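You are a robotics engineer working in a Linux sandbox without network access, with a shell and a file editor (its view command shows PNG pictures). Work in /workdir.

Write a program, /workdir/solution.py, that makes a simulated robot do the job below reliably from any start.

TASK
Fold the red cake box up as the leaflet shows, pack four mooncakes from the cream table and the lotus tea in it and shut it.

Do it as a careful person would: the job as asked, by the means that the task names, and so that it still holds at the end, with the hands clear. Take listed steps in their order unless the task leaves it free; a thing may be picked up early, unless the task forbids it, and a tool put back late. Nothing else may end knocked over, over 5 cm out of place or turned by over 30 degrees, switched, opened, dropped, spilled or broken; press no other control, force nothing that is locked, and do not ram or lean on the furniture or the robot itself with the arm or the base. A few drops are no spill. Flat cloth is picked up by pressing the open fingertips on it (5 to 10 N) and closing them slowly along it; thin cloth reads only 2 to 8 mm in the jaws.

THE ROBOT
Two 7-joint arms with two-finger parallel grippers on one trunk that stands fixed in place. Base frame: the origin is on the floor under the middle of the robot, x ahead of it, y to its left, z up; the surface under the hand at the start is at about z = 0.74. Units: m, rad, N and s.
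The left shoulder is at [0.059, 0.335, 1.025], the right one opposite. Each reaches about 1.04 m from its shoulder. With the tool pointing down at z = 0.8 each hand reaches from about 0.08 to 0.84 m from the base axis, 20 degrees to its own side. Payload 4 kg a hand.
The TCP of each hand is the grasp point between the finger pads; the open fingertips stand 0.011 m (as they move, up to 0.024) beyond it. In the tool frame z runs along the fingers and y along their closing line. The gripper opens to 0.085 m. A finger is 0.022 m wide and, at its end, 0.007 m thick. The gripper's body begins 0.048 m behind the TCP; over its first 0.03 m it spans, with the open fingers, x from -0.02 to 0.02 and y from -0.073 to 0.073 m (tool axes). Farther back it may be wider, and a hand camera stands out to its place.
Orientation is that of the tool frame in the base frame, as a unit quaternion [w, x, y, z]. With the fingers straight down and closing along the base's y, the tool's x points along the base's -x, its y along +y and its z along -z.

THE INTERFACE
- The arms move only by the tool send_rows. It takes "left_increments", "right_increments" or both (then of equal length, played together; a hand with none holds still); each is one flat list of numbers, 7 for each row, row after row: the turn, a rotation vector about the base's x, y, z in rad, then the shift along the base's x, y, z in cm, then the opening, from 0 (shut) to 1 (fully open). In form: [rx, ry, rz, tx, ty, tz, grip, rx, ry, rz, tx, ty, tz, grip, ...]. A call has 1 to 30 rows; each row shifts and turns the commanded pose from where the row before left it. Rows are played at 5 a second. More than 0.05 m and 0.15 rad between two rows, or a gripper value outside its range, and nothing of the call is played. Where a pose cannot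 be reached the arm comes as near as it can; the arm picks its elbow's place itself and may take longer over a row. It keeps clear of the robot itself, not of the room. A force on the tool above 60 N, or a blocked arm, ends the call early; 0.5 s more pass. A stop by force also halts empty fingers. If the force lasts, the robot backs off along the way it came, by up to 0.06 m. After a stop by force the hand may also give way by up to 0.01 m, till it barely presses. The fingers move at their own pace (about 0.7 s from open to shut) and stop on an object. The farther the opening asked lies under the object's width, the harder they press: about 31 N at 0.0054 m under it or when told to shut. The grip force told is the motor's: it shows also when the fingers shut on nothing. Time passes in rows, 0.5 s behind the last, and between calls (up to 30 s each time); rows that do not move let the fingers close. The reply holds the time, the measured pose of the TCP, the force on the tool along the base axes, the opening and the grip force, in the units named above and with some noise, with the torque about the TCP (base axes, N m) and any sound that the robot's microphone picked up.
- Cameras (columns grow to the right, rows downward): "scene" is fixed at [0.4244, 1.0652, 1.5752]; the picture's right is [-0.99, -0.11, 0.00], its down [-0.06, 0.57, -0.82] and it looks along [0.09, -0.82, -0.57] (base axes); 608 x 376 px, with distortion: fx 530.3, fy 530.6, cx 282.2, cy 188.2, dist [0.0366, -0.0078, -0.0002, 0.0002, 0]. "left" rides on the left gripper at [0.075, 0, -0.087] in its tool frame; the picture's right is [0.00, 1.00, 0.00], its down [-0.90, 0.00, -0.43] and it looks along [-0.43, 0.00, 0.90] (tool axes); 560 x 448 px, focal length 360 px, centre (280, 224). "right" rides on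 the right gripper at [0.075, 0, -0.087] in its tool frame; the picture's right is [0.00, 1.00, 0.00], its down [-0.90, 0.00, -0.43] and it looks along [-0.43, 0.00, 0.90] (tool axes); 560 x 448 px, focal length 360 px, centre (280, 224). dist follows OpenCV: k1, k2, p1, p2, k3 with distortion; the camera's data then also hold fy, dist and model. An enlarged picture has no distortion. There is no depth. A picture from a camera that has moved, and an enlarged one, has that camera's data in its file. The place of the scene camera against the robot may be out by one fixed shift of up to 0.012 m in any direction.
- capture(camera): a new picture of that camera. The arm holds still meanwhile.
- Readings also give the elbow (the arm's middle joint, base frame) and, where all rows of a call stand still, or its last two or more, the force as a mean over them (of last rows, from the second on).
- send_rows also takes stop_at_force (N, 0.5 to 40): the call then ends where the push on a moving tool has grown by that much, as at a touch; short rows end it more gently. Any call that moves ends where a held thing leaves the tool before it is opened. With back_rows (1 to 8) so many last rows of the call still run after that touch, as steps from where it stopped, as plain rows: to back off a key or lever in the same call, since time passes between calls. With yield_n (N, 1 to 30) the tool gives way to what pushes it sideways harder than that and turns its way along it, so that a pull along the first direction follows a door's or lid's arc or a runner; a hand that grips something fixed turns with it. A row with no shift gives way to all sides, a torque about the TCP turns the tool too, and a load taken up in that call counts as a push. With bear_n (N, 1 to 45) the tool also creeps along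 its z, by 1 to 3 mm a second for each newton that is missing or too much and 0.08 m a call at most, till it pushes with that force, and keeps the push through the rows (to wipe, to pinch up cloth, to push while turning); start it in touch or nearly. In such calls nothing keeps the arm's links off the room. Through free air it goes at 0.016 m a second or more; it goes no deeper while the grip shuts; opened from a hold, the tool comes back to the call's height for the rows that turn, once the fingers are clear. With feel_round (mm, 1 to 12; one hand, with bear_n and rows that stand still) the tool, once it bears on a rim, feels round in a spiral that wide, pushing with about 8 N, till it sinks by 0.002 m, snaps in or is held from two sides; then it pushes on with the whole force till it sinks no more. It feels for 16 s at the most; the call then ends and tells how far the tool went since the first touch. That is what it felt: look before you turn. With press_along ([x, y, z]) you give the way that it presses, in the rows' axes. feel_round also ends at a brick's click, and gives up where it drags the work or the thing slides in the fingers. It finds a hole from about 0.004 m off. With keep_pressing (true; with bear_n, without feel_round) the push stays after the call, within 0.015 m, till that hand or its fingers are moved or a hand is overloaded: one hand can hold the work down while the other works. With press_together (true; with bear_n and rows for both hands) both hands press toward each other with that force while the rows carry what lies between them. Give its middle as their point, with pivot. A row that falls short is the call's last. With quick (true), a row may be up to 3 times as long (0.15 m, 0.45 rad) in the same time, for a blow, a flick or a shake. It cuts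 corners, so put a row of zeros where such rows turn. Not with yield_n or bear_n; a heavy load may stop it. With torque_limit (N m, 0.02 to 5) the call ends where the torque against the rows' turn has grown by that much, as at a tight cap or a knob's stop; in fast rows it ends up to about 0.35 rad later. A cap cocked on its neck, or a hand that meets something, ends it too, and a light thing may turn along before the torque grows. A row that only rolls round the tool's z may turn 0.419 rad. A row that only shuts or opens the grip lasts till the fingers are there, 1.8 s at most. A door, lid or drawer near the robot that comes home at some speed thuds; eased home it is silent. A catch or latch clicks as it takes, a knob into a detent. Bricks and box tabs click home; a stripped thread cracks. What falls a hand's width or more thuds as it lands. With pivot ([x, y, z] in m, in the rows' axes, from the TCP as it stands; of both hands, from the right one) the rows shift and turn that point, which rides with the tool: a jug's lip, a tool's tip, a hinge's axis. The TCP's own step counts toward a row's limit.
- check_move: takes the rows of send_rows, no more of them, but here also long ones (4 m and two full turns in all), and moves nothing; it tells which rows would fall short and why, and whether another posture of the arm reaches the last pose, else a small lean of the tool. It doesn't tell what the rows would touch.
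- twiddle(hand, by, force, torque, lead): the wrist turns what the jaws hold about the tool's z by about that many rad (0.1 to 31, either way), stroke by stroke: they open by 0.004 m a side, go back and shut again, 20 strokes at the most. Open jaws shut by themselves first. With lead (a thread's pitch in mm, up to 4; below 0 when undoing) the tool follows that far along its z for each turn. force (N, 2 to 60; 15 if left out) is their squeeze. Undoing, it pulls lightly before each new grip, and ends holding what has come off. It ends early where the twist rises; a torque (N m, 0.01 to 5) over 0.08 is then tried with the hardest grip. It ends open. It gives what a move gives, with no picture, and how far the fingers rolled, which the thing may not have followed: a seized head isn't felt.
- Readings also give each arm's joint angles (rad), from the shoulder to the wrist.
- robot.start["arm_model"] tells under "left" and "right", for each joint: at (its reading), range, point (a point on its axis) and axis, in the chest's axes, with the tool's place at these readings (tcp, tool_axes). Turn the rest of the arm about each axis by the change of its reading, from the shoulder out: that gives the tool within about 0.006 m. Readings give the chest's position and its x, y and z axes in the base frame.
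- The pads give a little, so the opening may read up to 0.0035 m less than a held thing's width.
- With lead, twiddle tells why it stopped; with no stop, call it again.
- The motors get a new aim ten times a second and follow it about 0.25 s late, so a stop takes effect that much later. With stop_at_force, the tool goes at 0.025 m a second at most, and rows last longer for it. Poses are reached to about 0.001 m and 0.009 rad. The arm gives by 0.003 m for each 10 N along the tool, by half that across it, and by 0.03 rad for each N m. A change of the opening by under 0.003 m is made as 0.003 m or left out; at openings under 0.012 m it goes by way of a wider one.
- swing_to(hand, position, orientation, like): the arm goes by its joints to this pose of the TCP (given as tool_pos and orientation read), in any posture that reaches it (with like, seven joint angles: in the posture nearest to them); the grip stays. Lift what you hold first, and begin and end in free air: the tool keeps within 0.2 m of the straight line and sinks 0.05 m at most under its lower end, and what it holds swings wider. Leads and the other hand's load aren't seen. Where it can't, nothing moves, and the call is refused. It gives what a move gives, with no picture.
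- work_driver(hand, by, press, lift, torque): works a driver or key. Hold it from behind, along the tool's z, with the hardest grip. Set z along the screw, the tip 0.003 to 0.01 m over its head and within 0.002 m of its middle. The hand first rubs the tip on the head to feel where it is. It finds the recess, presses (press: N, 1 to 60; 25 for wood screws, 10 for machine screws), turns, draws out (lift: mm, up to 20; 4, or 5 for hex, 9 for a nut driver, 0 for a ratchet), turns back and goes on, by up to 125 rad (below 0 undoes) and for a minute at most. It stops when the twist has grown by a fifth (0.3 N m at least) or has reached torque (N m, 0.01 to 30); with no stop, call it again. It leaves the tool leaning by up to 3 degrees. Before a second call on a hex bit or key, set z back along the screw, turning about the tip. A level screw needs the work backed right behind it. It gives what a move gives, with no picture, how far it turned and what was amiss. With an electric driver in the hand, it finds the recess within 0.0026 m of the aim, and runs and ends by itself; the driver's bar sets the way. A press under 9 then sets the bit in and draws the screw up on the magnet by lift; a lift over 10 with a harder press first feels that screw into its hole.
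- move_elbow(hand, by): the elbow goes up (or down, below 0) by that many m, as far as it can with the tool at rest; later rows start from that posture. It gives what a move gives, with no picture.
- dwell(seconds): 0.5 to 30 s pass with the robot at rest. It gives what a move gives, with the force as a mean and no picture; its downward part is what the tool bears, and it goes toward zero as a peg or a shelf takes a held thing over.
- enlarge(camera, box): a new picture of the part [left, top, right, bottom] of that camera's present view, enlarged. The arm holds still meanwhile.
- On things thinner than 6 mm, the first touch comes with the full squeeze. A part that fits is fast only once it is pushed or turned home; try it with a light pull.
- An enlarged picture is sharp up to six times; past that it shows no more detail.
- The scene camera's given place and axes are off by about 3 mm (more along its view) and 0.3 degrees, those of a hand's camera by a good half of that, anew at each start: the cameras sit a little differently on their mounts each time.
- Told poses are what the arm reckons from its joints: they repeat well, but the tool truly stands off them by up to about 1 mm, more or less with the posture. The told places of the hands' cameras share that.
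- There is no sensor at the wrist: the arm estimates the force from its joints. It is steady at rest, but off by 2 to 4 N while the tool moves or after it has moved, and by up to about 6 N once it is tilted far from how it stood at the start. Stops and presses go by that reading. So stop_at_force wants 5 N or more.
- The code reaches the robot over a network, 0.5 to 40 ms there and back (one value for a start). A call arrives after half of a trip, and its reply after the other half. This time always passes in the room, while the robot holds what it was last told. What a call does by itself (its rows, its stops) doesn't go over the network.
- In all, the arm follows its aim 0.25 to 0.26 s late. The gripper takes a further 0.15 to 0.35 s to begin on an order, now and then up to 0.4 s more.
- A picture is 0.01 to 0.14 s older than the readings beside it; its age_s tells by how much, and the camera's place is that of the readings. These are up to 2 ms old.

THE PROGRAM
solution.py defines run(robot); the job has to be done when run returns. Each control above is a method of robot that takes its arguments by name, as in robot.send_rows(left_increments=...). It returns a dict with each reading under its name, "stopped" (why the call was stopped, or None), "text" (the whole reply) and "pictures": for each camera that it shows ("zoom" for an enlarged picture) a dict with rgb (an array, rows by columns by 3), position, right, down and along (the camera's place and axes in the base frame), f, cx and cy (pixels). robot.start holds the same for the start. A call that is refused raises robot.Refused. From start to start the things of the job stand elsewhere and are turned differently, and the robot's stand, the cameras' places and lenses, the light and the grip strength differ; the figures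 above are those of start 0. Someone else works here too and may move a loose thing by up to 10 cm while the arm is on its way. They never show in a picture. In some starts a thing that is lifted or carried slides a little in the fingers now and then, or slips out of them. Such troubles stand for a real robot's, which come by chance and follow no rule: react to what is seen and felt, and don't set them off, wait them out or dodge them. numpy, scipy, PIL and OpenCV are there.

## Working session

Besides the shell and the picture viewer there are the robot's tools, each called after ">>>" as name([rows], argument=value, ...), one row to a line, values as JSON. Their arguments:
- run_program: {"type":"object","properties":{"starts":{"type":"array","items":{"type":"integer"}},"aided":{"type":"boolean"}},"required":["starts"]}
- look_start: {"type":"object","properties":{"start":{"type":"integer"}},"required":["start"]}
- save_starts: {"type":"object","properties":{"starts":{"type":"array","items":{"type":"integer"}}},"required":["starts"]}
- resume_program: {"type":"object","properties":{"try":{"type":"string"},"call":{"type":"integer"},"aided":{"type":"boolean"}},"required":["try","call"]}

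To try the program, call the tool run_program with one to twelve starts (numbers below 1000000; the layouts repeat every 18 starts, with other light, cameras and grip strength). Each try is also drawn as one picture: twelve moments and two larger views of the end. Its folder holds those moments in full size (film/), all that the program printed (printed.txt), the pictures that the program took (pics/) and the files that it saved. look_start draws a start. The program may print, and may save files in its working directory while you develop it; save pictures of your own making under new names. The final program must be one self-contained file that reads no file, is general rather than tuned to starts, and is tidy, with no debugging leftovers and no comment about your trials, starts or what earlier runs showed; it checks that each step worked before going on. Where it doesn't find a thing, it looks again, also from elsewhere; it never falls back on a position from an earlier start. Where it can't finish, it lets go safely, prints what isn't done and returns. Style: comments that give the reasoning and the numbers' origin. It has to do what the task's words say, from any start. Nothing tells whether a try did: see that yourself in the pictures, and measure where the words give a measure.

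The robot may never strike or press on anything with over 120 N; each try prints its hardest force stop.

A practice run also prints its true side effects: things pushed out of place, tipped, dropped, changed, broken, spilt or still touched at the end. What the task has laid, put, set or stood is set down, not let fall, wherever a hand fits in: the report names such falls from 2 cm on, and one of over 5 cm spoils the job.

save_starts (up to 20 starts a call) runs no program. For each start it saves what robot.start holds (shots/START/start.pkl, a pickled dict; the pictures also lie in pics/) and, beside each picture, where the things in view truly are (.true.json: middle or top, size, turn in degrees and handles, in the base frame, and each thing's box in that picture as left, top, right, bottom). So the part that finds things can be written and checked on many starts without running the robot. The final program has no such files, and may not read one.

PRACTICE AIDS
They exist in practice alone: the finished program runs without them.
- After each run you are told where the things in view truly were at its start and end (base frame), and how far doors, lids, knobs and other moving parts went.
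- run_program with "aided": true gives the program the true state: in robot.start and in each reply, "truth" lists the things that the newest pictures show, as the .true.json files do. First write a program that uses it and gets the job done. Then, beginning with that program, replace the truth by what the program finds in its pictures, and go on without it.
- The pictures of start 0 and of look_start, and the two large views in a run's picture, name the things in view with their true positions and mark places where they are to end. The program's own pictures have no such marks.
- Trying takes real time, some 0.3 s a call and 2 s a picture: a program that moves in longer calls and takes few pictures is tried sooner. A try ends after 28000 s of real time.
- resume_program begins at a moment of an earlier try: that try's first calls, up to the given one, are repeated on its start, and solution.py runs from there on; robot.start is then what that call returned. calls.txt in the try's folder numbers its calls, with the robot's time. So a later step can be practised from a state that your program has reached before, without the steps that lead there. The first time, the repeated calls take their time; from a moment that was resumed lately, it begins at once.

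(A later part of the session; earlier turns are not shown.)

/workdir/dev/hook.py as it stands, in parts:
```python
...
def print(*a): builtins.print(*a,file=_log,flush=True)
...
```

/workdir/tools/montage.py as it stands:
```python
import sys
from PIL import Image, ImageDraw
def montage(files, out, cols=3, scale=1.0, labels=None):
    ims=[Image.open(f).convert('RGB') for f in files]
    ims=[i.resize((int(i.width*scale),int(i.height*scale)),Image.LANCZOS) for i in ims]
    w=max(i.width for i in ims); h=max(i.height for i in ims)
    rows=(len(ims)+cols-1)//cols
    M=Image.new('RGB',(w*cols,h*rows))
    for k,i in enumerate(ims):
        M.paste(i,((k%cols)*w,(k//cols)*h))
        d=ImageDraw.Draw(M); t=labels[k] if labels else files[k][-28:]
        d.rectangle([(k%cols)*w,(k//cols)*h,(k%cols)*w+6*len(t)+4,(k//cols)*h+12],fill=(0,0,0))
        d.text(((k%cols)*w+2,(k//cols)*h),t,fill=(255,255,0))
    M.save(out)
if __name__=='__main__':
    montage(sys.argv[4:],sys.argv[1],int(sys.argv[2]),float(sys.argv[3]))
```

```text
truly, at the start (base frame, m): red cake box middle [0.607, 0.079, 0.742], turned 164.0 degrees; mooncake middle [0.616, -0.311, 0.753], turned -144.0 degrees; red cake box inside top [0.607, 0.077, 0.743], turned 164.0 degrees; mooncake middle [0.417, 0.453, 0.753], turned -113.0 degrees; mooncake middle [0.676, 0.351, 0.753], turned -33.0 degrees; mooncake middle [0.823, -0.209, 0.753], turned -19.0 degrees; lotus tea middle [0.741, -0.152, 0.754], turned 124.0 degrees; red cake box lid flap middle [0.518, -0.225, 0.741], turned to 0.0 degrees (shut 90.0, open 0.0); red cake box lid middle [0.546, -0.128, 0.741], turned to 0.0 degrees (shut 90.0, open 0.0); red cake box right lid wing middle [0.43, -0.097, 0.742], turned to 0.0 degrees (shut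 90.0, open 0.0); red cake box right front ear middle [0.514, 0.224, 0.742], turned to -0.0 degrees (shut 90.0, open 0.0); red cake box left lid wing middle [0.661, -0.165, 0.741], turned to 0.0 degrees (shut 90.0, open 0.0); red cake box back wall middle [0.576, -0.027, 0.742], turned to -0.0 degrees (shut 90.0, open 0.0); red cake box right side middle [0.482, 0.116, 0.742], turned to -0.0 degrees (shut 90.0, open 0.0); red cake box right back ear middle [0.451, 0.01, 0.742], turned to 0.0 degrees (shut 90.0, open 0.0); red cake box wall top middle [0.646, 0.212, 0.742], turned to 0.0 degrees (shut 90.0, open 0.0)
truly, at the end (base frame, m): red cake box middle [0.513, 0.067, 0.741], turned 177.0 degrees; red cake box wall top middle [0.517, 0.15, 0.789], turned to 92.4 degrees (shut 90.0, open 0.0); red cake box lid middle [0.513, 0.06, 0.786], turned to 94.0 degrees (shut 90.0, open 0.0); red cake box front wall middle [0.517, 0.153, 0.766], turned to 89.4 degrees (shut 90.0, open 0.0); red cake box inner wall middle [0.517, 0.146, 0.766], turned to 86.7 degrees (shut 90.0, open 0.0); red cake box left side middle [0.62, 0.062, 0.766], turned to 89.6 degrees (shut 90.0, open 0.0); red cake box right lid wing middle [0.412, 0.067, 0.767], turned to 90.9 degrees (shut 90.0, open 0.0); red cake box right side middle [0.407, 0.072, 0.766], turned to 89.6 degrees (shut 90.0, open 0.0); red cake box back wall middle [0.509, -0.021, 0.766], turned to 88.3 degrees (shut 90.0, open 0.0); box leaflet middle [0.882, 0.142, 0.873], turned -93.0 degrees
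truly, parts that move: red cake box lid flap turns from 90 (shut) to 0 (open) degrees: 0 at the start, -3.1 to 116.6 on the way, 85.8 at the end; red cake box lid turns from 90 (shut) to 0 (open) degrees: 0 at the start, -11.9 to 94 on the way, 94 at the end; red cake box right lid wing turns from 90 (shut) to 0 (open) degrees: 0 at the start, 0 to 158.5 on the way, 90.9 at the end; red cake box right front ear turns from 90 (shut) to 0 (open) degrees: -0 at the start, -19.9 to 152.2 on the way, 89.6 at the end; red cake box left lid wing turns from 90 (shut) to 0 (open) degrees: 0 at the start, 0 to 163.1 on the way, 94.7 at the end; red cake box back wall turns from 90 (shut) to 0 (open) degrees: -0 at the start, -1.5 to 90.6 on the way, 88.3 at the end; red cake box right side turns from 90 (shut) to 0 (open) degrees: -0 at the start, -0 to 143.3 on the way, 89.6 at the end; red cake box right back ear turns from 90 (shut) to 0 (open) degrees: 0 at the start, -19.8 to 154.6 on the way, 89.5 at the end
The box is folded, packed and shut.

start 538: the program ran to its end; ended at 784 s after 409 calls; force stops 0; side effects: none; picture: runs/091_start538/film.png
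truly, at the start (base frame, m): red cake box middle [0.526, -0.033, 0.741], turned -177.0 degrees; mooncake middle [0.736, -0.302, 0.753], turned 91.0 degrees; red cake box inside top [0.526, -0.035, 0.743], turned -177.0 degrees; mooncake middle [0.427, 0.283, 0.753], turned -94.0 degrees; mooncake middle [0.724, -0.419, 0.753], turned -121.0 degrees; mooncake middle [0.552, 0.256, 0.753], turned -42.0 degrees; lotus tea middle [0.808, -0.228, 0.754], turned -167.0 degrees; red cake box inner wall middle [0.518, 0.131, 0.741], turned to -0.0 degrees (shut 90.0, open 0.0); red cake box wall top middle [0.519, 0.105, 0.741], turned to -0.0 degrees (shut 90.0, open 0.0); red cake box front wall middle [0.52, 0.077, 0.741], turned to -0.0 degrees (shut 90.0, open 0.0); red cake box right front ear middle [0.39, 0.072, 0.741], turned to -0.0 degrees (shut 90.0, open 0.0); red cake box left front ear middle [0.651, 0.085, 0.741], turned to -0.0 degrees (shut 90.0, open 0.0); red cake box right side middle [0.395, -0.04, 0.741], turned to 0.0 degrees (shut 90.0, open 0.0); red cake box left side middle [0.656, -0.027, 0.741], turned to 0.0 degrees (shut 90.0, open 0.0); red cake box back wall middle [0.531, -0.144, 0.741], turned to -0.0 degrees (shut 90.0, open 0.0); box leaflet middle [0.881, 0.052, 0.873], turned -72.0 degrees
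truly, at the end (base frame, m): red cake box middle [0.554, -0.002, 0.741], turned -179.0 degrees; red cake box wall top middle [0.553, 0.082, 0.79], turned to 85.8 degrees (shut 90.0, open 0.0); red cake box lid middle [0.554, -0.007, 0.786], turned to 93.3 degrees (shut 90.0, open 0.0); red cake box inner wall middle [0.553, 0.078, 0.766], turned to 93.3 degrees (shut 90.0, open 0.0); red cake box front wall middle [0.553, 0.085, 0.766], turned to 89.4 degrees (shut 90.0, open 0.0); red cake box right lid wing middle [0.452, -0.006, 0.767], turned to 89.9 degrees (shut 90.0, open 0.0); red cake box left side middle [0.661, 0.0, 0.766], turned to 89.5 degrees (shut 90.0, open 0.0); red cake box right side middle [0.448, -0.003, 0.766], turned to 89.5 degrees (shut 90.0, open 0.0); red cake box back wall middle [0.555, -0.089, 0.766], turned to 89.1 degrees (shut 90.0, open 0.0); box leaflet middle [0.881, 0.052, 0.873], turned -72.0 degrees
truly, parts that move: red cake box inner wall turns from 90 (shut) to 0 (open) degrees: -0 at the start, -0.1 to 110.8 on the way, 93.3 at the end; red cake box wall top turns from 90 (shut) to 0 (open) degrees: -0 at the start, -0.2 to 86 on the way, 85.8 at the end; red cake box front wall turns from 90 (shut) to 0 (open) degrees: -0 at the start, -0 to 94.2 on the way, 89.4 at the end; red cake box right front ear turns from 90 (shut) to 0 (open) degrees: -0 at the start, -22 to 151.8 on the way, 89.6 at the end; red cake box left front ear turns from 90 (shut) to 0 (open) degrees: -0 at the start, -17.7 to 160.5 on the way, 89.6 at the end; red cake box right side turns from 90 (shut) to 0 (open) degrees: 0 at the start, 0 to 144.1 on the way, 89.5 at the end; red cake box left side turns from 90 (shut) to 0 (open) degrees: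 0 at the start, 0 to 142.5 on the way, 89.5 at the end; red cake box back wall turns from 90 (shut) to 0 (open) degrees: -0 at the start, -1.5 to 90.6 on the way, 89.1 at the end
The box is folded, packed and shut.

start 539: the program ran to its end; ended at 812 s after 449 calls; force stops 0; side effects: none; picture: runs/091_start539/film.png
truly, at the start (base frame, m): red cake box middle [0.56, 0.101, 0.741], turned 178.0 degrees; mooncake middle [0.732, 0.393, 0.753], turned -93.0 degrees; red cake box inside top [0.56, 0.099, 0.743], turned 178.0 degrees; mooncake middle [0.628, -0.399, 0.753], turned -175.0 degrees; mooncake middle [0.783, -0.306, 0.753], turned 62.0 degrees; mooncake middle [0.44, 0.322, 0.753], turned -67.0 degrees; lotus tea middle [0.77, -0.187, 0.754], turned 34.0 degrees; red cake box right front ear middle [0.434, 0.218, 0.741], turned to -0.0 degrees (shut 90.0, open 0.0); red cake box inner wall middle [0.566, 0.266, 0.741], turned to -0.0 degrees (shut 90.0, open 0.0); red cake box wall top middle [0.565, 0.239, 0.741], turned to -0.0 degrees (shut 90.0, open 0.0); red cake box front wall middle [0.564, 0.212, 0.741], turned to -0.0 degrees (shut 90.0, open 0.0); red cake box right side middle [0.43, 0.105, 0.741], turned to 0.0 degrees (shut 90.0, open 0.0); red cake box lid flap middle [0.55, -0.216, 0.741], turned to 0.0 degrees (shut 90.0, open 0.0); red cake box right lid wing middle [0.433, -0.114, 0.741], turned to 0.0 degrees (shut 90.0, open 0.0); red cake box left front ear middle [0.695, 0.209, 0.741], turned to -0.0 degrees (shut 90.0, open 0.0); red cake box lid middle [0.554, -0.115, 0.741], turned to 0.0 degrees (shut 90.0, open 0.0)
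truly, at the end (base frame, m): red cake box middle [0.553, 0.044, 0.741], turned -179.0 degrees; red cake box wall top middle [0.551, 0.128, 0.79], turned to 88.9 degrees (shut 90.0, open 0.0); red cake box lid middle [0.553, 0.038, 0.786], turned to 93.6 degrees (shut 90.0, open 0.0); red cake box front wall middle [0.551, 0.131, 0.766], turned to 89.4 degrees (shut 90.0, open 0.0); red cake box right lid wing middle [0.451, 0.038, 0.767], turned to 90.1 degrees (shut 90.0, open 0.0); red cake box right side middle [0.446, 0.042, 0.766], turned to 89.5 degrees (shut 90.0, open 0.0); red cake box left side middle [0.66, 0.047, 0.766], turned to 89.5 degrees (shut 90.0, open 0.0); red cake box back wall middle [0.555, -0.043, 0.766], turned to 88.7 degrees (shut 90.0, open 0.0)
truly, parts that move: red cake box right front ear turns from 90 (shut) to 0 (open) degrees: -0 at the start, -20.2 to 155.6 on the way, 89.6 at the end; red cake box inner wall turns from 90 (shut) to 0 (open) degrees: -0 at the start, -1.5 to 119.7 on the way, 90.3 at the end; red cake box wall top turns from 90 (shut) to 0 (open) degrees: -0 at the start, -0.3 to 89.2 on the way, 88.9 at the end; red cake box front wall turns from 90 (shut) to 0 (open) degrees: -0 at the start, -0 to 95 on the way, 89.4 at the end; red cake box right side turns from 90 (shut) to 0 (open) degrees: 0 at the start, 0 to 143.4 on the way, 89.5 at the end; red cake box lid flap turns from 90 (shut) to 0 (open) degrees: 0 at the start, -3.6 to 116.4 on the way, 86.3 at the end; red cake box right lid wing turns from 90 (shut) to 0 (open) degrees: 0 at the start, 0 to 160.8 on the way, 90.1 at the end; red cake box left front ear turns from 90 (shut) to 0 (open) degrees: -0 at the start, -22 to 154.1 on the way,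 89.6 at the end
The box is folded, packed and shut.

start 537: the program ran to its end; ended at 708 s after 379 calls; force stops 0; side effects: none; picture: runs/091_start537/film.png
truly, at the start (base frame, m): red cake box middle [0.485, 0.026, 0.741], turned 167.0 degrees; mooncake middle [0.574, -0.369, 0.753], turned -9.0 degrees; red cake box inside top [0.484, 0.024, 0.743], turned 167.0 degrees; mooncake middle [0.485, 0.33, 0.753], turned -94.0 degrees; mooncake middle [0.62, 0.336, 0.753], turned -96.0 degrees; mooncake middle [0.406, -0.37, 0.753], turned -49.0 degrees; lotus tea middle [0.694, -0.192, 0.754], turned 121.0 degrees; red cake box inner wall middle [0.522, 0.186, 0.741], turned to -0.0 degrees (shut 90.0, open 0.0); red cake box wall top middle [0.516, 0.16, 0.741], turned to -0.0 degrees (shut 90.0, open 0.0); red cake box front wall middle [0.51, 0.133, 0.741], turned to -0.0 degrees (shut 90.0, open 0.0); red cake box right front ear middle [0.383, 0.165, 0.741], turned to -0.0 degrees (shut 90.0, open 0.0); red cake box left lid wing middle [0.552, -0.216, 0.741], turned to 0.0 degrees (shut 90.0, open 0.0); red cake box lid middle [0.435, -0.185, 0.741], turned to 0.0 degrees (shut 90.0, open 0.0); red cake box lid flap middle [0.412, -0.283, 0.741], turned to 0.0 degrees (shut 90.0, open 0.0); red cake box left back ear middle [0.587, -0.112, 0.741], turned to 0.0 degrees (shut 90.0, open 0.0); red cake box back wall middle [0.459, -0.082, 0.741], turned to -0.0 degrees (shut 90.0, open 0.0)
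truly, at the end (base frame, m): red cake box middle [0.5, 0.02, 0.741], turned 178.0 degrees; red cake box wall top middle [0.503, 0.104, 0.79], turned to 90.1 degrees (shut 90.0, open 0.0); red cake box lid middle [0.5, 0.015, 0.786], turned to 92.6 degrees (shut 90.0, open 0.0); red cake box inner wall middle [0.502, 0.1, 0.766], turned to 89.0 degrees (shut 90.0, open 0.0); red cake box front wall middle [0.503, 0.107, 0.766], turned to 89.4 degrees (shut 90.0, open 0.0); red cake box right lid wing middle [0.398, 0.021, 0.767], turned to 89.7 degrees (shut 90.0, open 0.0); red cake box left side middle [0.607, 0.017, 0.766], turned to 89.4 degrees (shut 90.0, open 0.0); red cake box right side middle [0.393, 0.024, 0.766], turned to 89.4 degrees (shut 90.0, open 0.0); red cake box back wall middle [0.497, -0.066, 0.766], turned to 89.7 degrees (shut 90.0, open 0.0)
truly, parts that move: red cake box inner wall turns from 90 (shut) to 0 (open) degrees: -0 at the start, -0.2 to 113 on the way, 89 at the end; red cake box wall top turns from 90 (shut) to 0 (open) degrees: -0 at the start, -0.3 to 90.5 on the way, 90.1 at the end; red cake box front wall turns from 90 (shut) to 0 (open) degrees: -0 at the start, -0 to 93.6 on the way, 89.4 at the end; red cake box right front ear turns from 90 (shut) to 0 (open) degrees: -0 at the start, -16.9 to 150.8 on the way, 89.6 at the end; red cake box left lid wing turns from 90 (shut) to 0 (open) degrees: 0 at the start, 0 to 161.4 on the way, 93.8 at the end; red cake box lid turns from 90 (shut) to 0 (open) degrees: 0 at the start, -14 to 92.6 on the way, 92.6 at the end; red cake box lid flap turns from 90 (shut) to 0 (open) degrees: 0 at the start, -3.5 to 117.7 on the way, 87.5 at the end; red cake box left back ear turns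 from 90 (shut) to 0 (open) degrees: 0 at the start, -17.8 to 154 on the way, 89.6 at the end
The box is folded, packed and shut.

start 522: the program ran to its end; ended at 718 s after 387 calls; force stops 0; side effects: none; picture: runs/091_start522/film.png
truly, at the start (base frame, m): red cake box middle [0.47, -0.036, 0.741], turned 178.0 degrees; mooncake middle [0.672, -0.312, 0.753], turned 13.0 degrees; red cake box inside top [0.47, -0.038, 0.743], turned 178.0 degrees; mooncake middle [0.484, -0.451, 0.753], turned -40.0 degrees; mooncake middle [0.463, 0.234, 0.753], turned -55.0 degrees; mooncake middle [0.597, 0.363, 0.753], turned -36.0 degrees; lotus tea middle [0.708, -0.171, 0.754], turned -85.0 degrees; red cake box lid middle [0.462, -0.252, 0.741], turned to 0.0 degrees (shut 90.0, open 0.0); red cake box lid flap middle [0.458, -0.353, 0.741], turned to 0.0 degrees (shut 90.0, open 0.0); red cake box left lid wing middle [0.582, -0.26, 0.741], turned to 0.0 degrees (shut 90.0, open 0.0); red cake box right lid wing middle [0.341, -0.251, 0.741], turned to 0.0 degrees (shut 90.0, open 0.0); red cake box back wall middle [0.466, -0.147, 0.741], turned to -0.0 degrees (shut 90.0, open 0.0); red cake box inner wall middle [0.477, 0.129, 0.741], turned to -0.0 degrees (shut 90.0, open 0.0); red cake box wall top middle [0.476, 0.102, 0.741], turned to -0.0 degrees (shut 90.0, open 0.0); red cake box front wall middle [0.475, 0.074, 0.741], turned to -0.0 degrees (shut 90.0, open 0.0); red cake box right front ear middle [0.344, 0.081, 0.741], turned to -0.0 degrees (shut 90.0, open 0.0)
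truly, at the end (base frame, m): red cake box wall top middle [0.505, 0.087, 0.789], turned to 93.7 degrees (shut 90.0, open 0.0); red cake box lid middle [0.507, -0.004, 0.786], turned to 94.8 degrees (shut 90.0, open 0.0); red cake box front wall middle [0.505, 0.09, 0.766], turned to 89.4 degrees (shut 90.0, open 0.0); red cake box left lid wing middle [0.607, 0.0, 0.768], turned to 94.4 degrees (shut 90.0, open 0.0); red cake box right lid wing middle [0.405, -0.003, 0.767], turned to 90.6 degrees (shut 90.0, open 0.0); red cake box left side middle [0.613, 0.005, 0.766], turned to 89.7 degrees (shut 90.0, open 0.0); red cake box right side middle [0.4, 0.002, 0.766], turned to 89.7 degrees (shut 90.0, open 0.0); red cake box back wall middle [0.508, -0.084, 0.766], turned to 87.5 degrees (shut 90.0, open 0.0); box leaflet middle [0.846, 0.102, 0.873], turned -105.0 degrees
truly, parts that move: red cake box lid turns from 90 (shut) to 0 (open) degrees: 0 at the start, -5.1 to 94.8 on the way, 94.8 at the end; red cake box lid flap turns from 90 (shut) to 0 (open) degrees: 0 at the start, -3.7 to 118 on the way, 84.9 at the end; red cake box left lid wing turns from 90 (shut) to 0 (open) degrees: 0 at the start, 0 to 161.7 on the way, 94.4 at the end; red cake box right lid wing turns from 90 (shut) to 0 (open) degrees: 0 at the start, 0 to 160 on the way, 90.6 at the end; red cake box back wall turns from 90 (shut) to 0 (open) degrees: -0 at the start, -1.7 to 90.6 on the way, 87.5 at the end; red cake box inner wall turns from 90 (shut) to 0 (open) degrees: -0 at the start, -0.2 to 109.6 on the way, 85.5 at the end; red cake box wall top turns from 90 (shut) to 0 (open) degrees: -0 at the start, -0.2 to 95 on the way, 93.7 at the end; red cake box front wall turns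 from 90 (shut) to 0 (open) degrees: -0 at the start, -0 to 96 on the way, 89.4 at the end
The box is folded, packed and shut.

start 524: the program ran to its end; ended at 795 s after 437 calls; force stops 0; side effects: none; picture: runs/091_start524/film.png
truly, at the start (base frame, m): red cake box middle [0.515, 0.061, 0.741], turned 158.0 degrees; mooncake middle [0.476, -0.367, 0.753], turned -21.0 degrees; red cake box inside top [0.514, 0.06, 0.743], turned 158.0 degrees; mooncake middle [0.594, -0.319, 0.753], turned -9.0 degrees; mooncake middle [0.529, 0.374, 0.753], turned -43.0 degrees; mooncake middle [0.381, 0.288, 0.753], turned -111.0 degrees; lotus tea middle [0.764, -0.411, 0.754], turned 40.0 degrees; red cake box left lid wing middle [0.543, -0.188, 0.741], turned to 0.0 degrees (shut 90.0, open 0.0); red cake box lid middle [0.433, -0.139, 0.741], turned to 0.0 degrees (shut 90.0, open 0.0); red cake box lid flap middle [0.394, -0.232, 0.741], turned to 0.0 degrees (shut 90.0, open 0.0); red cake box front wall middle [0.557, 0.164, 0.741], turned to -0.0 degrees (shut 90.0, open 0.0); red cake box wall top middle [0.568, 0.189, 0.741], turned to -0.0 degrees (shut 90.0, open 0.0); red cake box inner wall middle [0.578, 0.214, 0.741], turned to -0.0 degrees (shut 90.0, open 0.0); red cake box left back ear middle [0.594, -0.09, 0.741], turned to 0.0 degrees (shut 90.0, open 0.0); red cake box right front ear middle [0.437, 0.215, 0.741], turned to -0.0 degrees (shut 90.0, open 0.0); red cake box back wall middle [0.473, -0.041, 0.741], turned to -0.0 degrees (shut 90.0, open 0.0)
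truly, at the end (base frame, m): red cake box middle [0.504, 0.071, 0.741], turned 177.0 degrees; red cake box inside top [0.504, 0.069, 0.743], turned 177.0 degrees; red cake box wall top middle [0.508, 0.154, 0.789], turned to 92.0 degrees (shut 90.0, open 0.0); red cake box lid middle [0.504, 0.065, 0.786], turned to 93.5 degrees (shut 90.0, open 0.0); red cake box front wall middle [0.509, 0.158, 0.766], turned to 89.4 degrees (shut 90.0, open 0.0); red cake box inner wall middle [0.508, 0.15, 0.766], turned to 87.1 degrees (shut 90.0, open 0.0); red cake box right lid wing middle [0.402, 0.072, 0.767], turned to 90.2 degrees (shut 90.0, open 0.0); red cake box right side middle [0.398, 0.076, 0.766], turned to 89.5 degrees (shut 90.0, open 0.0); red cake box left side middle [0.611, 0.065, 0.766], turned to 89.5 degrees (shut 90.0, open 0.0); red cake box back wall middle [0.5, -0.016, 0.766], turned to 88.8 degrees (shut 90.0, open 0.0); box leaflet middle [0.813, -0.029, 0.873], turned -92.0 degrees
truly, parts that move: red cake box left lid wing turns from 90 (shut) to 0 (open) degrees: 0 at the start, 0 to 160.3 on the way, 93.2 at the end; red cake box lid turns from 90 (shut) to 0 (open) degrees: 0 at the start, -10.4 to 93.5 on the way, 93.5 at the end; red cake box lid flap turns from 90 (shut) to 0 (open) degrees: 0 at the start, -3.9 to 116.5 on the way, 86.4 at the end; red cake box front wall turns from 90 (shut) to 0 (open) degrees: -0 at the start, -0 to 93.8 on the way, 89.4 at the end; red cake box wall top turns from 90 (shut) to 0 (open) degrees: -0 at the start, -0.3 to 92.3 on the way, 92 at the end; red cake box inner wall turns from 90 (shut) to 0 (open) degrees: -0 at the start, -0.2 to 114.7 on the way, 87.1 at the end; red cake box left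 back ear turns from 90 (shut) to 0 (open) degrees: 0 at the start, -18 to 155 on the way, 89.5 at the end; red cake box right front ear turns from 90 (shut) to 0 (open) degrees: -0 at the start, -16.7 to 153.3 on the way, 89.6 at the end
Trouble in crease_back_wall: the jaws missed the flap
Trouble in crease_back_wall: the jaws missed the flap
The box is folded, packed and shut.

start 530: the program ran to its end; ended at 750 s after 408 calls; force stops 0; side effects: none; picture: runs/091_start530/film.png
truly, at the start (base frame, m): red cake box middle [0.483, 0.101, 0.741], turned 144.0 degrees; mooncake middle [0.602, 0.42, 0.753], turned -38.0 degrees; red cake box inside top [0.482, 0.1, 0.743], turned 144.0 degrees; mooncake middle [0.626, -0.343, 0.753], turned -5.0 degrees; mooncake middle [0.53, -0.348, 0.753], turned -8.0 degrees; mooncake middle [0.391, 0.36, 0.753], turned -75.0 degrees; lotus tea middle [0.625, -0.208, 0.754], turned -74.0 degrees; red cake box right front ear middle [0.443, 0.269, 0.741], turned to -0.0 degrees (shut 90.0, open 0.0); red cake box front wall middle [0.547, 0.191, 0.741], turned to -0.0 degrees (shut 90.0, open 0.0); red cake box wall top middle [0.564, 0.213, 0.741], turned to -0.0 degrees (shut 90.0, open 0.0); red cake box inner wall middle [0.579, 0.235, 0.741], turned to -0.0 degrees (shut 90.0, open 0.0); red cake box right side middle [0.377, 0.178, 0.741], turned to 0.0 degrees (shut 90.0, open 0.0); red cake box left lid wing middle [0.452, -0.147, 0.741], turned to 0.0 degrees (shut 90.0, open 0.0); red cake box lid middle [0.356, -0.074, 0.741], turned to 0.0 degrees (shut 90.0, open 0.0); red cake box left front ear middle [0.654, 0.116, 0.741], turned to -0.0 degrees (shut 90.0, open 0.0);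 red cake box left back ear middle [0.524, -0.064, 0.741], turned to 0.0 degrees (shut 90.0, open 0.0)
truly, at the end (base frame, m): red cake box middle [0.502, 0.126, 0.741], turned 177.0 degrees; red cake box wall top middle [0.507, 0.21, 0.79], turned to 85.6 degrees (shut 90.0, open 0.0); red cake box lid middle [0.501, 0.121, 0.786], turned to 93.0 degrees (shut 90.0, open 0.0); red cake box front wall middle [0.507, 0.213, 0.766], turned to 89.4 degrees (shut 90.0, open 0.0); red cake box lid flap middle [0.506, 0.202, 0.763], turned to 87.1 degrees (shut 90.0, open 0.0); red cake box right lid wing middle [0.4, 0.129, 0.767], turned to 90.0 degrees (shut 90.0, open 0.0); red cake box left side middle [0.608, 0.12, 0.766], turned to 89.5 degrees (shut 90.0, open 0.0); red cake box right side middle [0.395, 0.133, 0.766], turned to 89.5 degrees (shut 90.0, open 0.0); red cake box back wall middle [0.497, 0.039, 0.766], turned to 89.3 degrees (shut 90.0, open 0.0)
truly, parts that move: red cake box right front ear turns from 90 (shut) to 0 (open) degrees: -0 at the start, -17.1 to 148.5 on the way, 89.6 at the end; red cake box front wall turns from 90 (shut) to 0 (open) degrees: -0 at the start, -0 to 94.5 on the way, 89.4 at the end; red cake box wall top turns from 90 (shut) to 0 (open) degrees: -0 at the start, -0.2 to 85.8 on the way, 85.6 at the end; red cake box inner wall turns from 90 (shut) to 0 (open) degrees: -0 at the start, -1.5 to 119.5 on the way, 93.6 at the end; red cake box right side turns from 90 (shut) to 0 (open) degrees: 0 at the start, 0 to 142.2 on the way, 89.5 at the end; red cake box left lid wing turns from 90 (shut) to 0 (open) degrees: 0 at the start, 0 to 164 on the way, 95.4 at the end; red cake box lid turns from 90 (shut) to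 0 (open) degrees: 0 at the start, -5.7 to 93 on the way, 93 at the end; red cake box left front ear turns from 90 (shut) to 0 (open) degrees: -0 at the start, -12.6 to 150.3 on the way, 89.6 at the end
The box is folded, packed and shut.

start 533: the program ran to its end; ended at 702 s after 377 calls; force stops 0; side effects: none; picture: runs/091_start533/film.png
truly, at the start (base frame, m): red cake box middle [0.522, 0.049, 0.741], turned -177.0 degrees; mooncake middle [0.542, -0.404, 0.753], turned 138.0 degrees; red cake box inside top [0.522, 0.047, 0.743], turned -177.0 degrees; mooncake middle [0.399, 0.297, 0.753], turned -57.0 degrees; mooncake middle [0.724, -0.328, 0.753], turned -159.0 degrees; mooncake middle [0.555, 0.291, 0.753], turned -59.0 degrees; lotus tea middle [0.767, -0.446, 0.754], turned -152.0 degrees; red cake box front wall middle [0.516, 0.159, 0.741], turned to -0.0 degrees (shut 90.0, open 0.0); red cake box wall top middle [0.515, 0.187, 0.741], turned to -0.0 degrees (shut 90.0, open 0.0); red cake box inner wall middle [0.514, 0.213, 0.741], turned to -0.0 degrees (shut 90.0, open 0.0); red cake box left front ear middle [0.647, 0.168, 0.741], turned to -0.0 degrees (shut 90.0, open 0.0); red cake box right front ear middle [0.386, 0.154, 0.741], turned to -0.0 degrees (shut 90.0, open 0.0); red cake box left side middle [0.653, 0.055, 0.741], turned to 0.0 degrees (shut 90.0, open 0.0); red cake box right side middle [0.392, 0.042, 0.741], turned to 0.0 degrees (shut 90.0, open 0.0); red cake box back wall middle [0.528, -0.062, 0.741], turned to -0.0 degrees (shut 90.0, open 0.0); red cake box left back ear middle [0.658, -0.055, 0.741], turned to 0.0 degrees (shut 90.0, open 0.0)
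truly, at the end (base frame, m): red cake box middle [0.512, 0.028, 0.741], turned 180.0 degrees; red cake box wall top middle [0.512, 0.111, 0.789], turned to 92.2 degrees (shut 90.0, open 0.0); red cake box lid middle [0.512, 0.022, 0.786], turned to 93.4 degrees (shut 90.0, open 0.0); red cake box front wall middle [0.512, 0.115, 0.766], turned to 89.4 degrees (shut 90.0, open 0.0); red cake box inner wall middle [0.512, 0.108, 0.766], turned to 86.9 degrees (shut 90.0, open 0.0); red cake box right lid wing middle [0.41, 0.025, 0.767], turned to 89.7 degrees (shut 90.0, open 0.0); red cake box right side middle [0.406, 0.028, 0.766], turned to 89.5 degrees (shut 90.0, open 0.0); red cake box left side middle [0.619, 0.028, 0.766], turned to 89.5 degrees (shut 90.0, open 0.0); red cake box back wall middle [0.512, -0.059, 0.766], turned to 88.9 degrees (shut 90.0, open 0.0); box leaflet middle [0.891, -0.138, 0.873], turned -86.0 degrees
truly, parts that move: red cake box front wall turns from 90 (shut) to 0 (open) degrees: -0 at the start, -0 to 93.6 on the way, 89.4 at the end; red cake box wall top turns from 90 (shut) to 0 (open) degrees: -0 at the start, -0 to 96.9 on the way, 92.2 at the end; red cake box inner wall turns from 90 (shut) to 0 (open) degrees: -0 at the start, -0 to 109 on the way, 86.9 at the end; red cake box left front ear turns from 90 (shut) to 0 (open) degrees: -0 at the start, -18.3 to 151.7 on the way, 89.6 at the end; red cake box right front ear turns from 90 (shut) to 0 (open) degrees: -0 at the start, -20.3 to 150.6 on the way, 89.6 at the end; red cake box left side turns from 90 (shut) to 0 (open) degrees: 0 at the start, 0 to 142.8 on the way, 89.5 at the end; red cake box right side turns from 90 (shut) to 0 (open) degrees: 0 at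 the start, 0 to 143.4 on the way, 89.5 at the end; red cake box back wall turns from 90 (shut) to 0 (open) degrees: -0 at the start, -1.5 to 90.6 on the way, 88.9 at the end
The box is folded, packed and shut.

start 536: the program ran to its end; ended at 750 s after 408 calls; force stops 0; side effects: none; picture: runs/091_start536/film.png
truly, at the start (base frame, m): red cake box middle [0.541, 0.159, 0.741], turned 167.0 degrees; mooncake middle [0.698, -0.118, 0.753], turned 32.0 degrees; red cake box inside top [0.541, 0.157, 0.743], turned 167.0 degrees; mooncake middle [0.577, 0.444, 0.753], turned -72.0 degrees; mooncake middle [0.597, -0.328, 0.753], turned 79.0 degrees; mooncake middle [0.454, 0.453, 0.753], turned -128.0 degrees; lotus tea middle [0.813, -0.245, 0.754], turned 85.0 degrees; red cake box lid flap middle [0.472, -0.151, 0.741], turned to 0.0 degrees (shut 90.0, open 0.0); red cake box lid middle [0.494, -0.052, 0.741], turned to 0.0 degrees (shut 90.0, open 0.0); red cake box left lid wing middle [0.611, -0.081, 0.741], turned to 0.0 degrees (shut 90.0, open 0.0); red cake box right lid wing middle [0.375, -0.029, 0.741], turned to 0.0 degrees (shut 90.0, open 0.0); red cake box back wall middle [0.517, 0.051, 0.741], turned to -0.0 degrees (shut 90.0, open 0.0); red cake box left back ear middle [0.644, 0.023, 0.741], turned to 0.0 degrees (shut 90.0, open 0.0); red cake box right front ear middle [0.438, 0.297, 0.741], turned to -0.0 degrees (shut 90.0, open 0.0); red cake box front wall middle [0.565, 0.267, 0.741], turned to -0.0 degrees (shut 90.0, open 0.0); red cake box right side middle [0.414, 0.187, 0.741], turned to 0.0 degrees (shut 90.0, open 0.0)
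truly, at the end (base frame, m): red cake box middle [0.507, 0.063, 0.741], turned -180.0 degrees; red cake box wall top middle [0.506, 0.146, 0.79], turned to 88.6 degrees (shut 90.0, open 0.0); red cake box lid middle [0.507, 0.056, 0.787], turned to 94.2 degrees (shut 90.0, open 0.0); red cake box front wall middle [0.506, 0.15, 0.766], turned to 89.4 degrees (shut 90.0, open 0.0); red cake box right lid wing middle [0.405, 0.058, 0.768], turned to 90.1 degrees (shut 90.0, open 0.0); red cake box left side middle [0.614, 0.064, 0.766], turned to 89.5 degrees (shut 90.0, open 0.0); red cake box right side middle [0.4, 0.062, 0.766], turned to 89.5 degrees (shut 90.0, open 0.0); red cake box back wall middle [0.507, -0.025, 0.766], turned to 87.9 degrees (shut 90.0, open 0.0); box leaflet middle [0.874, 0.136, 0.873], turned -98.0 degrees
truly, parts that move: red cake box lid flap turns from 90 (shut) to 0 (open) degrees: 0 at the start, -4.1 to 115.3 on the way, 85.6 at the end; red cake box lid turns from 90 (shut) to 0 (open) degrees: 0 at the start, -6.3 to 94.2 on the way, 94.2 at the end; red cake box left lid wing turns from 90 (shut) to 0 (open) degrees: 0 at the start, 0 to 157.7 on the way, 91.4 at the end; red cake box right lid wing turns from 90 (shut) to 0 (open) degrees: 0 at the start, 0 to 159.4 on the way, 90.1 at the end; red cake box back wall turns from 90 (shut) to 0 (open) degrees: -0 at the start, -1.5 to 90.6 on the way, 87.9 at the end; red cake box left back ear turns from 90 (shut) to 0 (open) degrees: 0 at the start, -15.8 to 155.6 on the way, 89.4 at the end; red cake box right front ear turns from 90 (shut) to 0 (open) degrees: -0 at the start, -14.5 to 151.6 on the way, 89.6 at the end; red cake box front wall turns from 90 (shut) to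 0 (open) degrees: -0 at the start, -0 to 97.7 on the way, 89.4 at the end
Trouble in roll_front: the inner wall did not come up to the front wall
Trouble in fetch: stopped in row 1 (right hand): the force on the tool changed by as much as was asked; the commanded pose now lies on the row's line, as far along as the tool got
The box is folded, packed and shut.
```

```bash
cd /workdir; cat tools/ends.py; python3 tools/ends.py 091; for s in 526 524 536; do ls runs/091_start$s/pics | wc -l; done
```

```text
"""ends.py run -> view/m.png: the packed box and both low views of the shut box, for each start"""
import sys,glob,os
sys.path.insert(0,'/workdir/tools')
from montage import montage
from PIL import Image
files=[];labels=[]
for d in sorted(glob.glob(f'/workdir/runs/{sys.argv[1]}_*')):
    p=sorted(glob.glob(d+'/pics/*.png'),key=lambda f:int(os.path.basename(f).split('_')[0]))
    for f in (p[-6],p[-2],p[-1]):
        files.append(f); labels.append(d.split('_')[-1]+' '+os.path.basename(f))
montage(files,'/workdir/view/m.png',6,0.58,labels)
148
122
120
```

View /workdir/view/m.png

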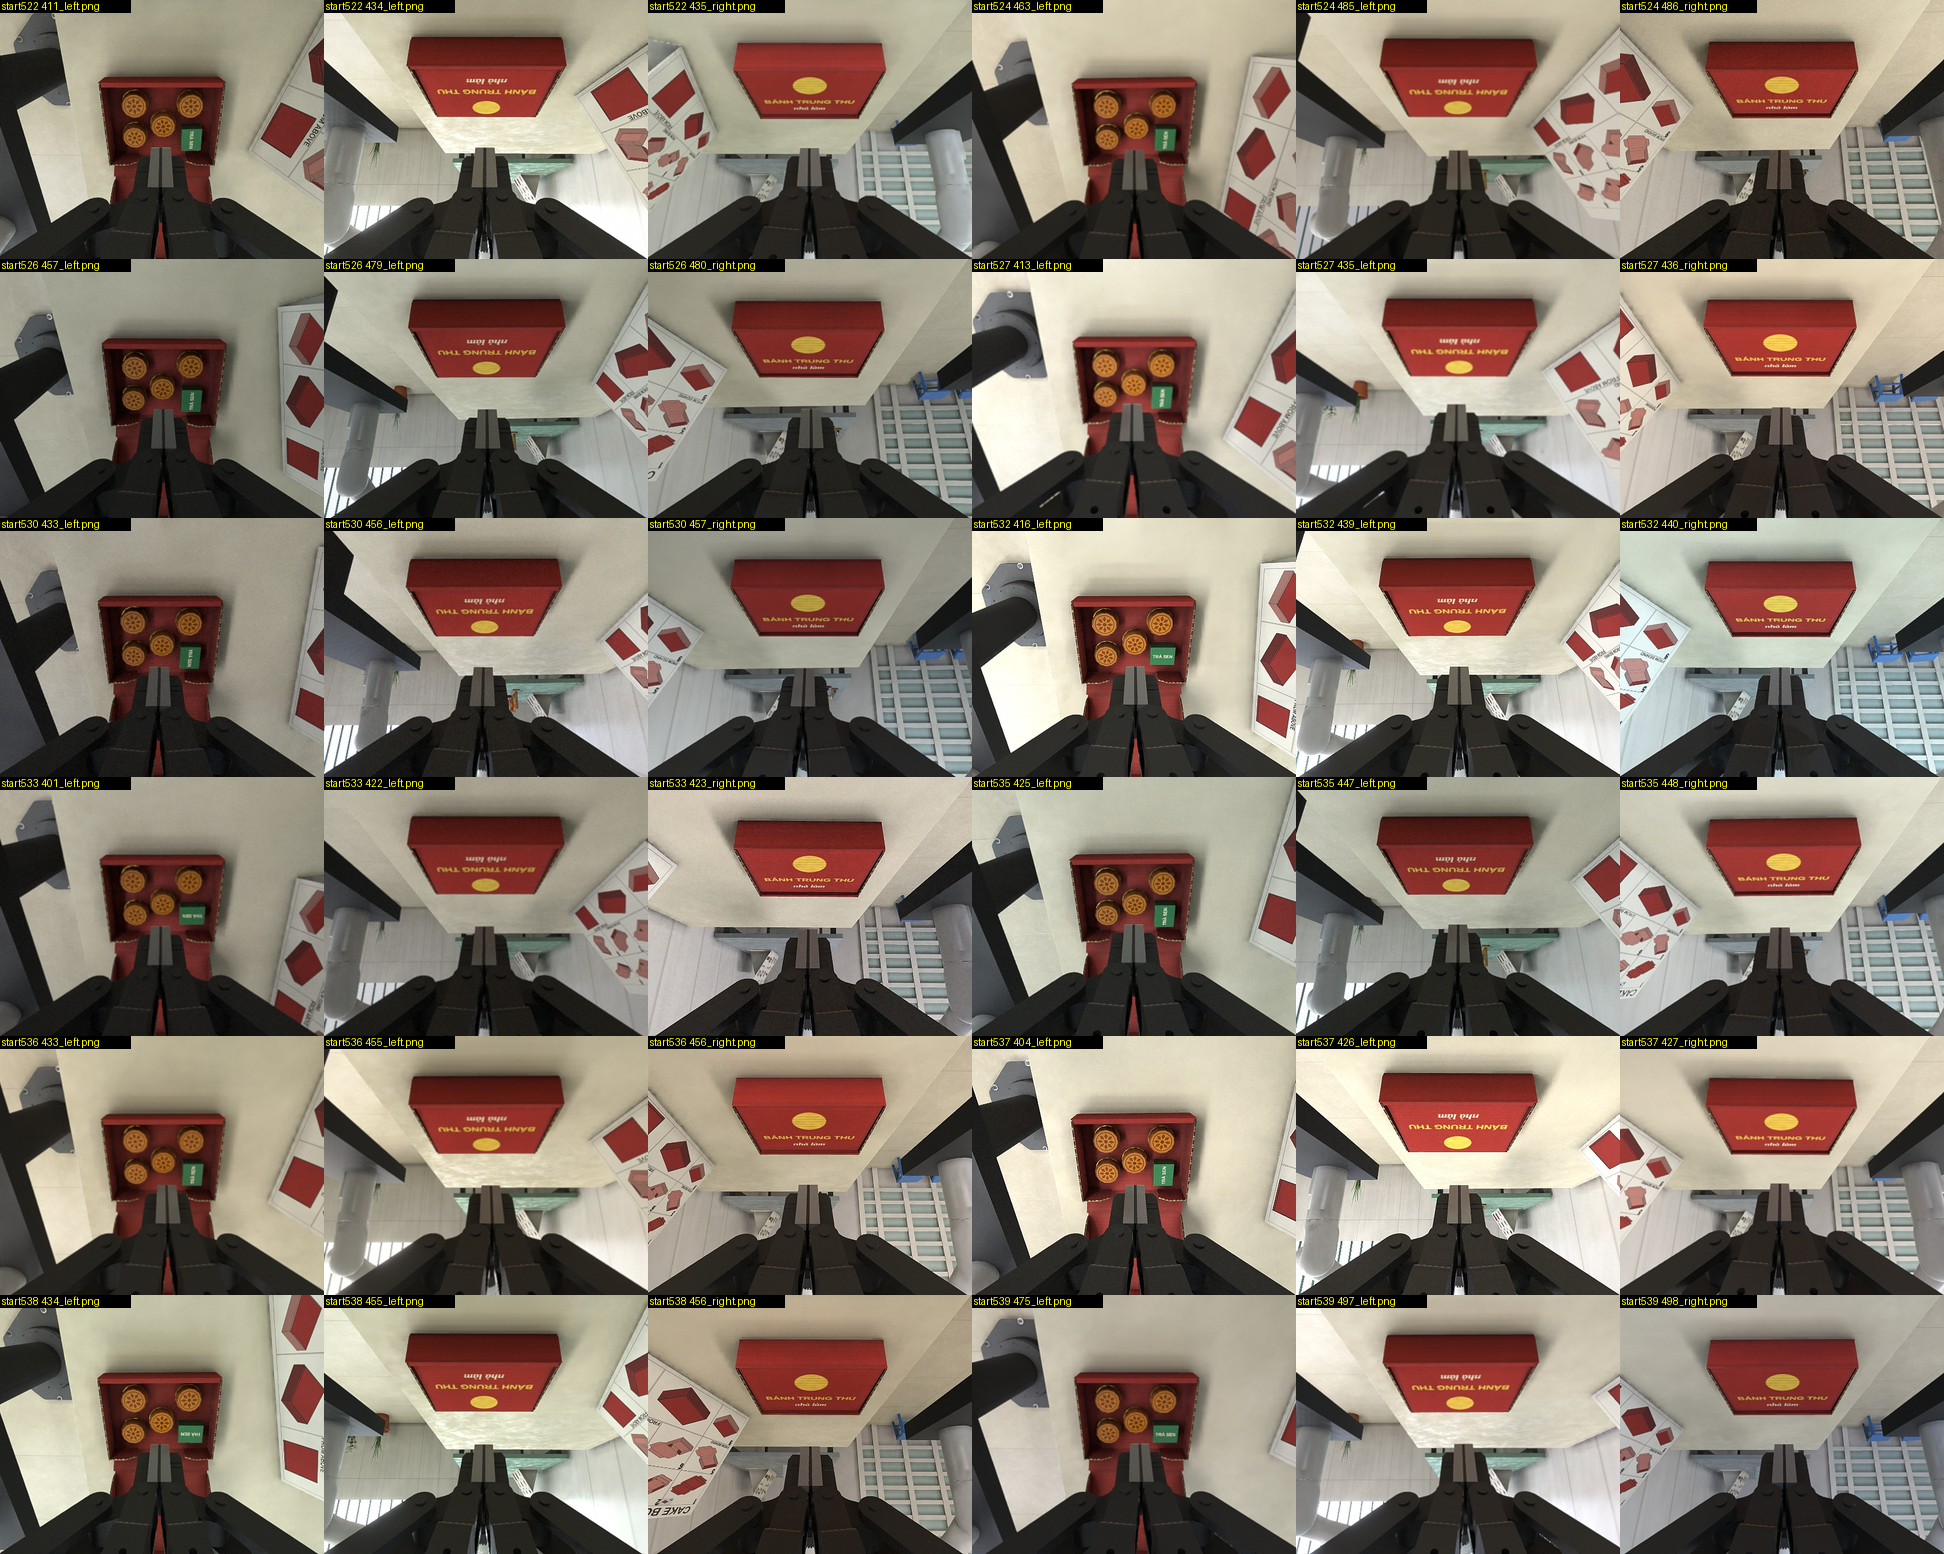

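```bash
cd /workdir; python3 - <<'E'
import sys,glob,os
sys.path.insert(0,'tools')
from montage import montage
for s in (526,524,536):
    d=f'runs/091_start{s}'
    p=sorted(glob.glob(d+'/pics/*.png'),key=lambda f:int(os.path.basename(f).split('_')[0]))
    print(s,[os.path.basename(f)[:-4] for f in p])
E
cat runs/091_start536/printed.txt; head -5 runs/091_start536/calls.txt; ls runs/091_start536
```

```text
526 ['000_scene', '000_left', '000_right', '004_left', '005_right', '007_left', '008_right', '011_left', '012_right', '027_left', '028_right', '055_left', '056_right', '080_left', '081_right', '107_left', '108_right', '129_left', '130_right', '153_left', '154_right', '190_left', '191_right', '209_left', '210_right', '246_left', '247_right', '270_left', '271_right', '293_left', '294_right', '309_left', '310_right', '323_left', '324_right', '327_right', '329_right', '343_left', '344_right', '348_right', '350_right', '364_left', '365_right', '368_left', '370_left', '383_left', '384_right', '387_left', '389_left', '403_left', '404_right', '407_right', '409_right', '420_right', '422_left', '423_right', '425_left', '426_right', '428_left', '429_right', '431_left', '432_right', '434_left', '435_right', '437_left', '438_right', '441_right', '443_right', '457_left', '458_right', '476_left', '477_right', '479_left', '480_right']
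524 ['000_scene', '000_left', '000_right', '002_left', '003_right', '005_left', '006_right', '009_left', '010_right', '024_left', '025_right', '052_left', '053_right', '079_left', '080_right', '102_left', '103_right', '126_left', '127_right', '167_left', '168_right', '188_left', '189_right', '216_left', '217_right', '242_left', '243_right', '280_left', '281_right', '304_left', '305_right', '326_left', '327_right', '342_left', '343_right', '356_left', '357_right', '361_right', '363_right', '377_left', '378_right', '381_right', '383_right', '397_left', '398_right', '401_left', '403_left', '422_left', '423_right', '426_left', '428_left', '442_left', '443_right', '446_right', '448_right', '463_left', '464_right', '482_left', '483_right', '485_left', '486_right']
536 ['000_scene', '000_left', '000_right', '002_left', '003_right', '005_left', '006_right', '009_left', '010_right', '026_left', '027_right', '054_left', '055_right', '081_left', '082_right', '104_left', '105_right', '127_left', '128_right', '154_left', '155_right', '196_left', '197_right', '216_left', '217_right', '251_left', '252_right', '274_left', '275_right', '297_left', '298_right', '313_left', '314_right', '327_left', '328_right', '331_right', '333_right', '352_left', '353_right', '356_right', '358_right', '372_left', '373_right', '376_left', '378_left', '387_left', '392_left', '393_right', '397_left', '399_left', '413_left', '414_right', '417_right', '419_right', '433_left', '434_right', '452_left', '453_right', '455_left', '456_right']
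Trouble in roll_front: the inner wall did not come up to the front wall
Trouble in fetch: stopped in row 1 (right hand): the force on the tool changed by as much as was asked; the commanded pose now lies on the row's line, as far along as the tool got
The box is folded, packed and shut.
1 1.7 s send_rows
2 1.8 s capture
3 1.8 s capture
4 4.3 s send_rows
5 4.3 s capture
calls.txt
film
film.png
pics
printed.txt
solution.py
```

```bash
cd /workdir; python3 - <<'E'
import sys,glob,os
sys.path.insert(0,'tools')
from montage import montage
sel={526:'403_left 404_right 407_right 409_right 420_right 422_left 423_right 426_right 429_right 432_right 435_right 438_right 441_right 443_right 457_left',
524:'216_left 217_right 242_left 243_right 280_left 281_right',
536:'154_left 196_left 197_right 327_left 331_right 333_right 352_left 353_right 356_right 358_right 372_left 387_left 392_left 413_left'}
f=[];l=[]
for s,n in sel.items():
    for k in n.split():
        f.append(f'runs/091_start{s}/pics/{k}.png'); l.append(f'{s} {k}')
montage(f,'view/m.png',6,0.58,l)
E
sed -n 328,352p runs/091_start536/calls.txt | tr '\n' ';'
```

```text
328 627.8 s send_rows;329 629.2 s send_rows;330 629.2 s capture;331 630.5 s send_rows;332 630.5 s capture;333 631.3 s send_rows;334 632.8 s send_rows;335 634.2 s send_rows;336 635.6 s send_rows;337 636.7 s dwell;338 637.7 s dwell;339 638.7 s dwell;340 643.0 s send_rows;341 643.0 s capture;342 644.0 s send_rows;343 645.9 s send_rows;344 647.8 s send_rows;345 649.6 s send_rows;346 649.6 s capture;347 649.6 s capture;348 652.3 s send_rows;349 653.0 s send_rows;350 654.5 s send_rows;351 654.5 s capture;352 655.7 s send_rows;
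```

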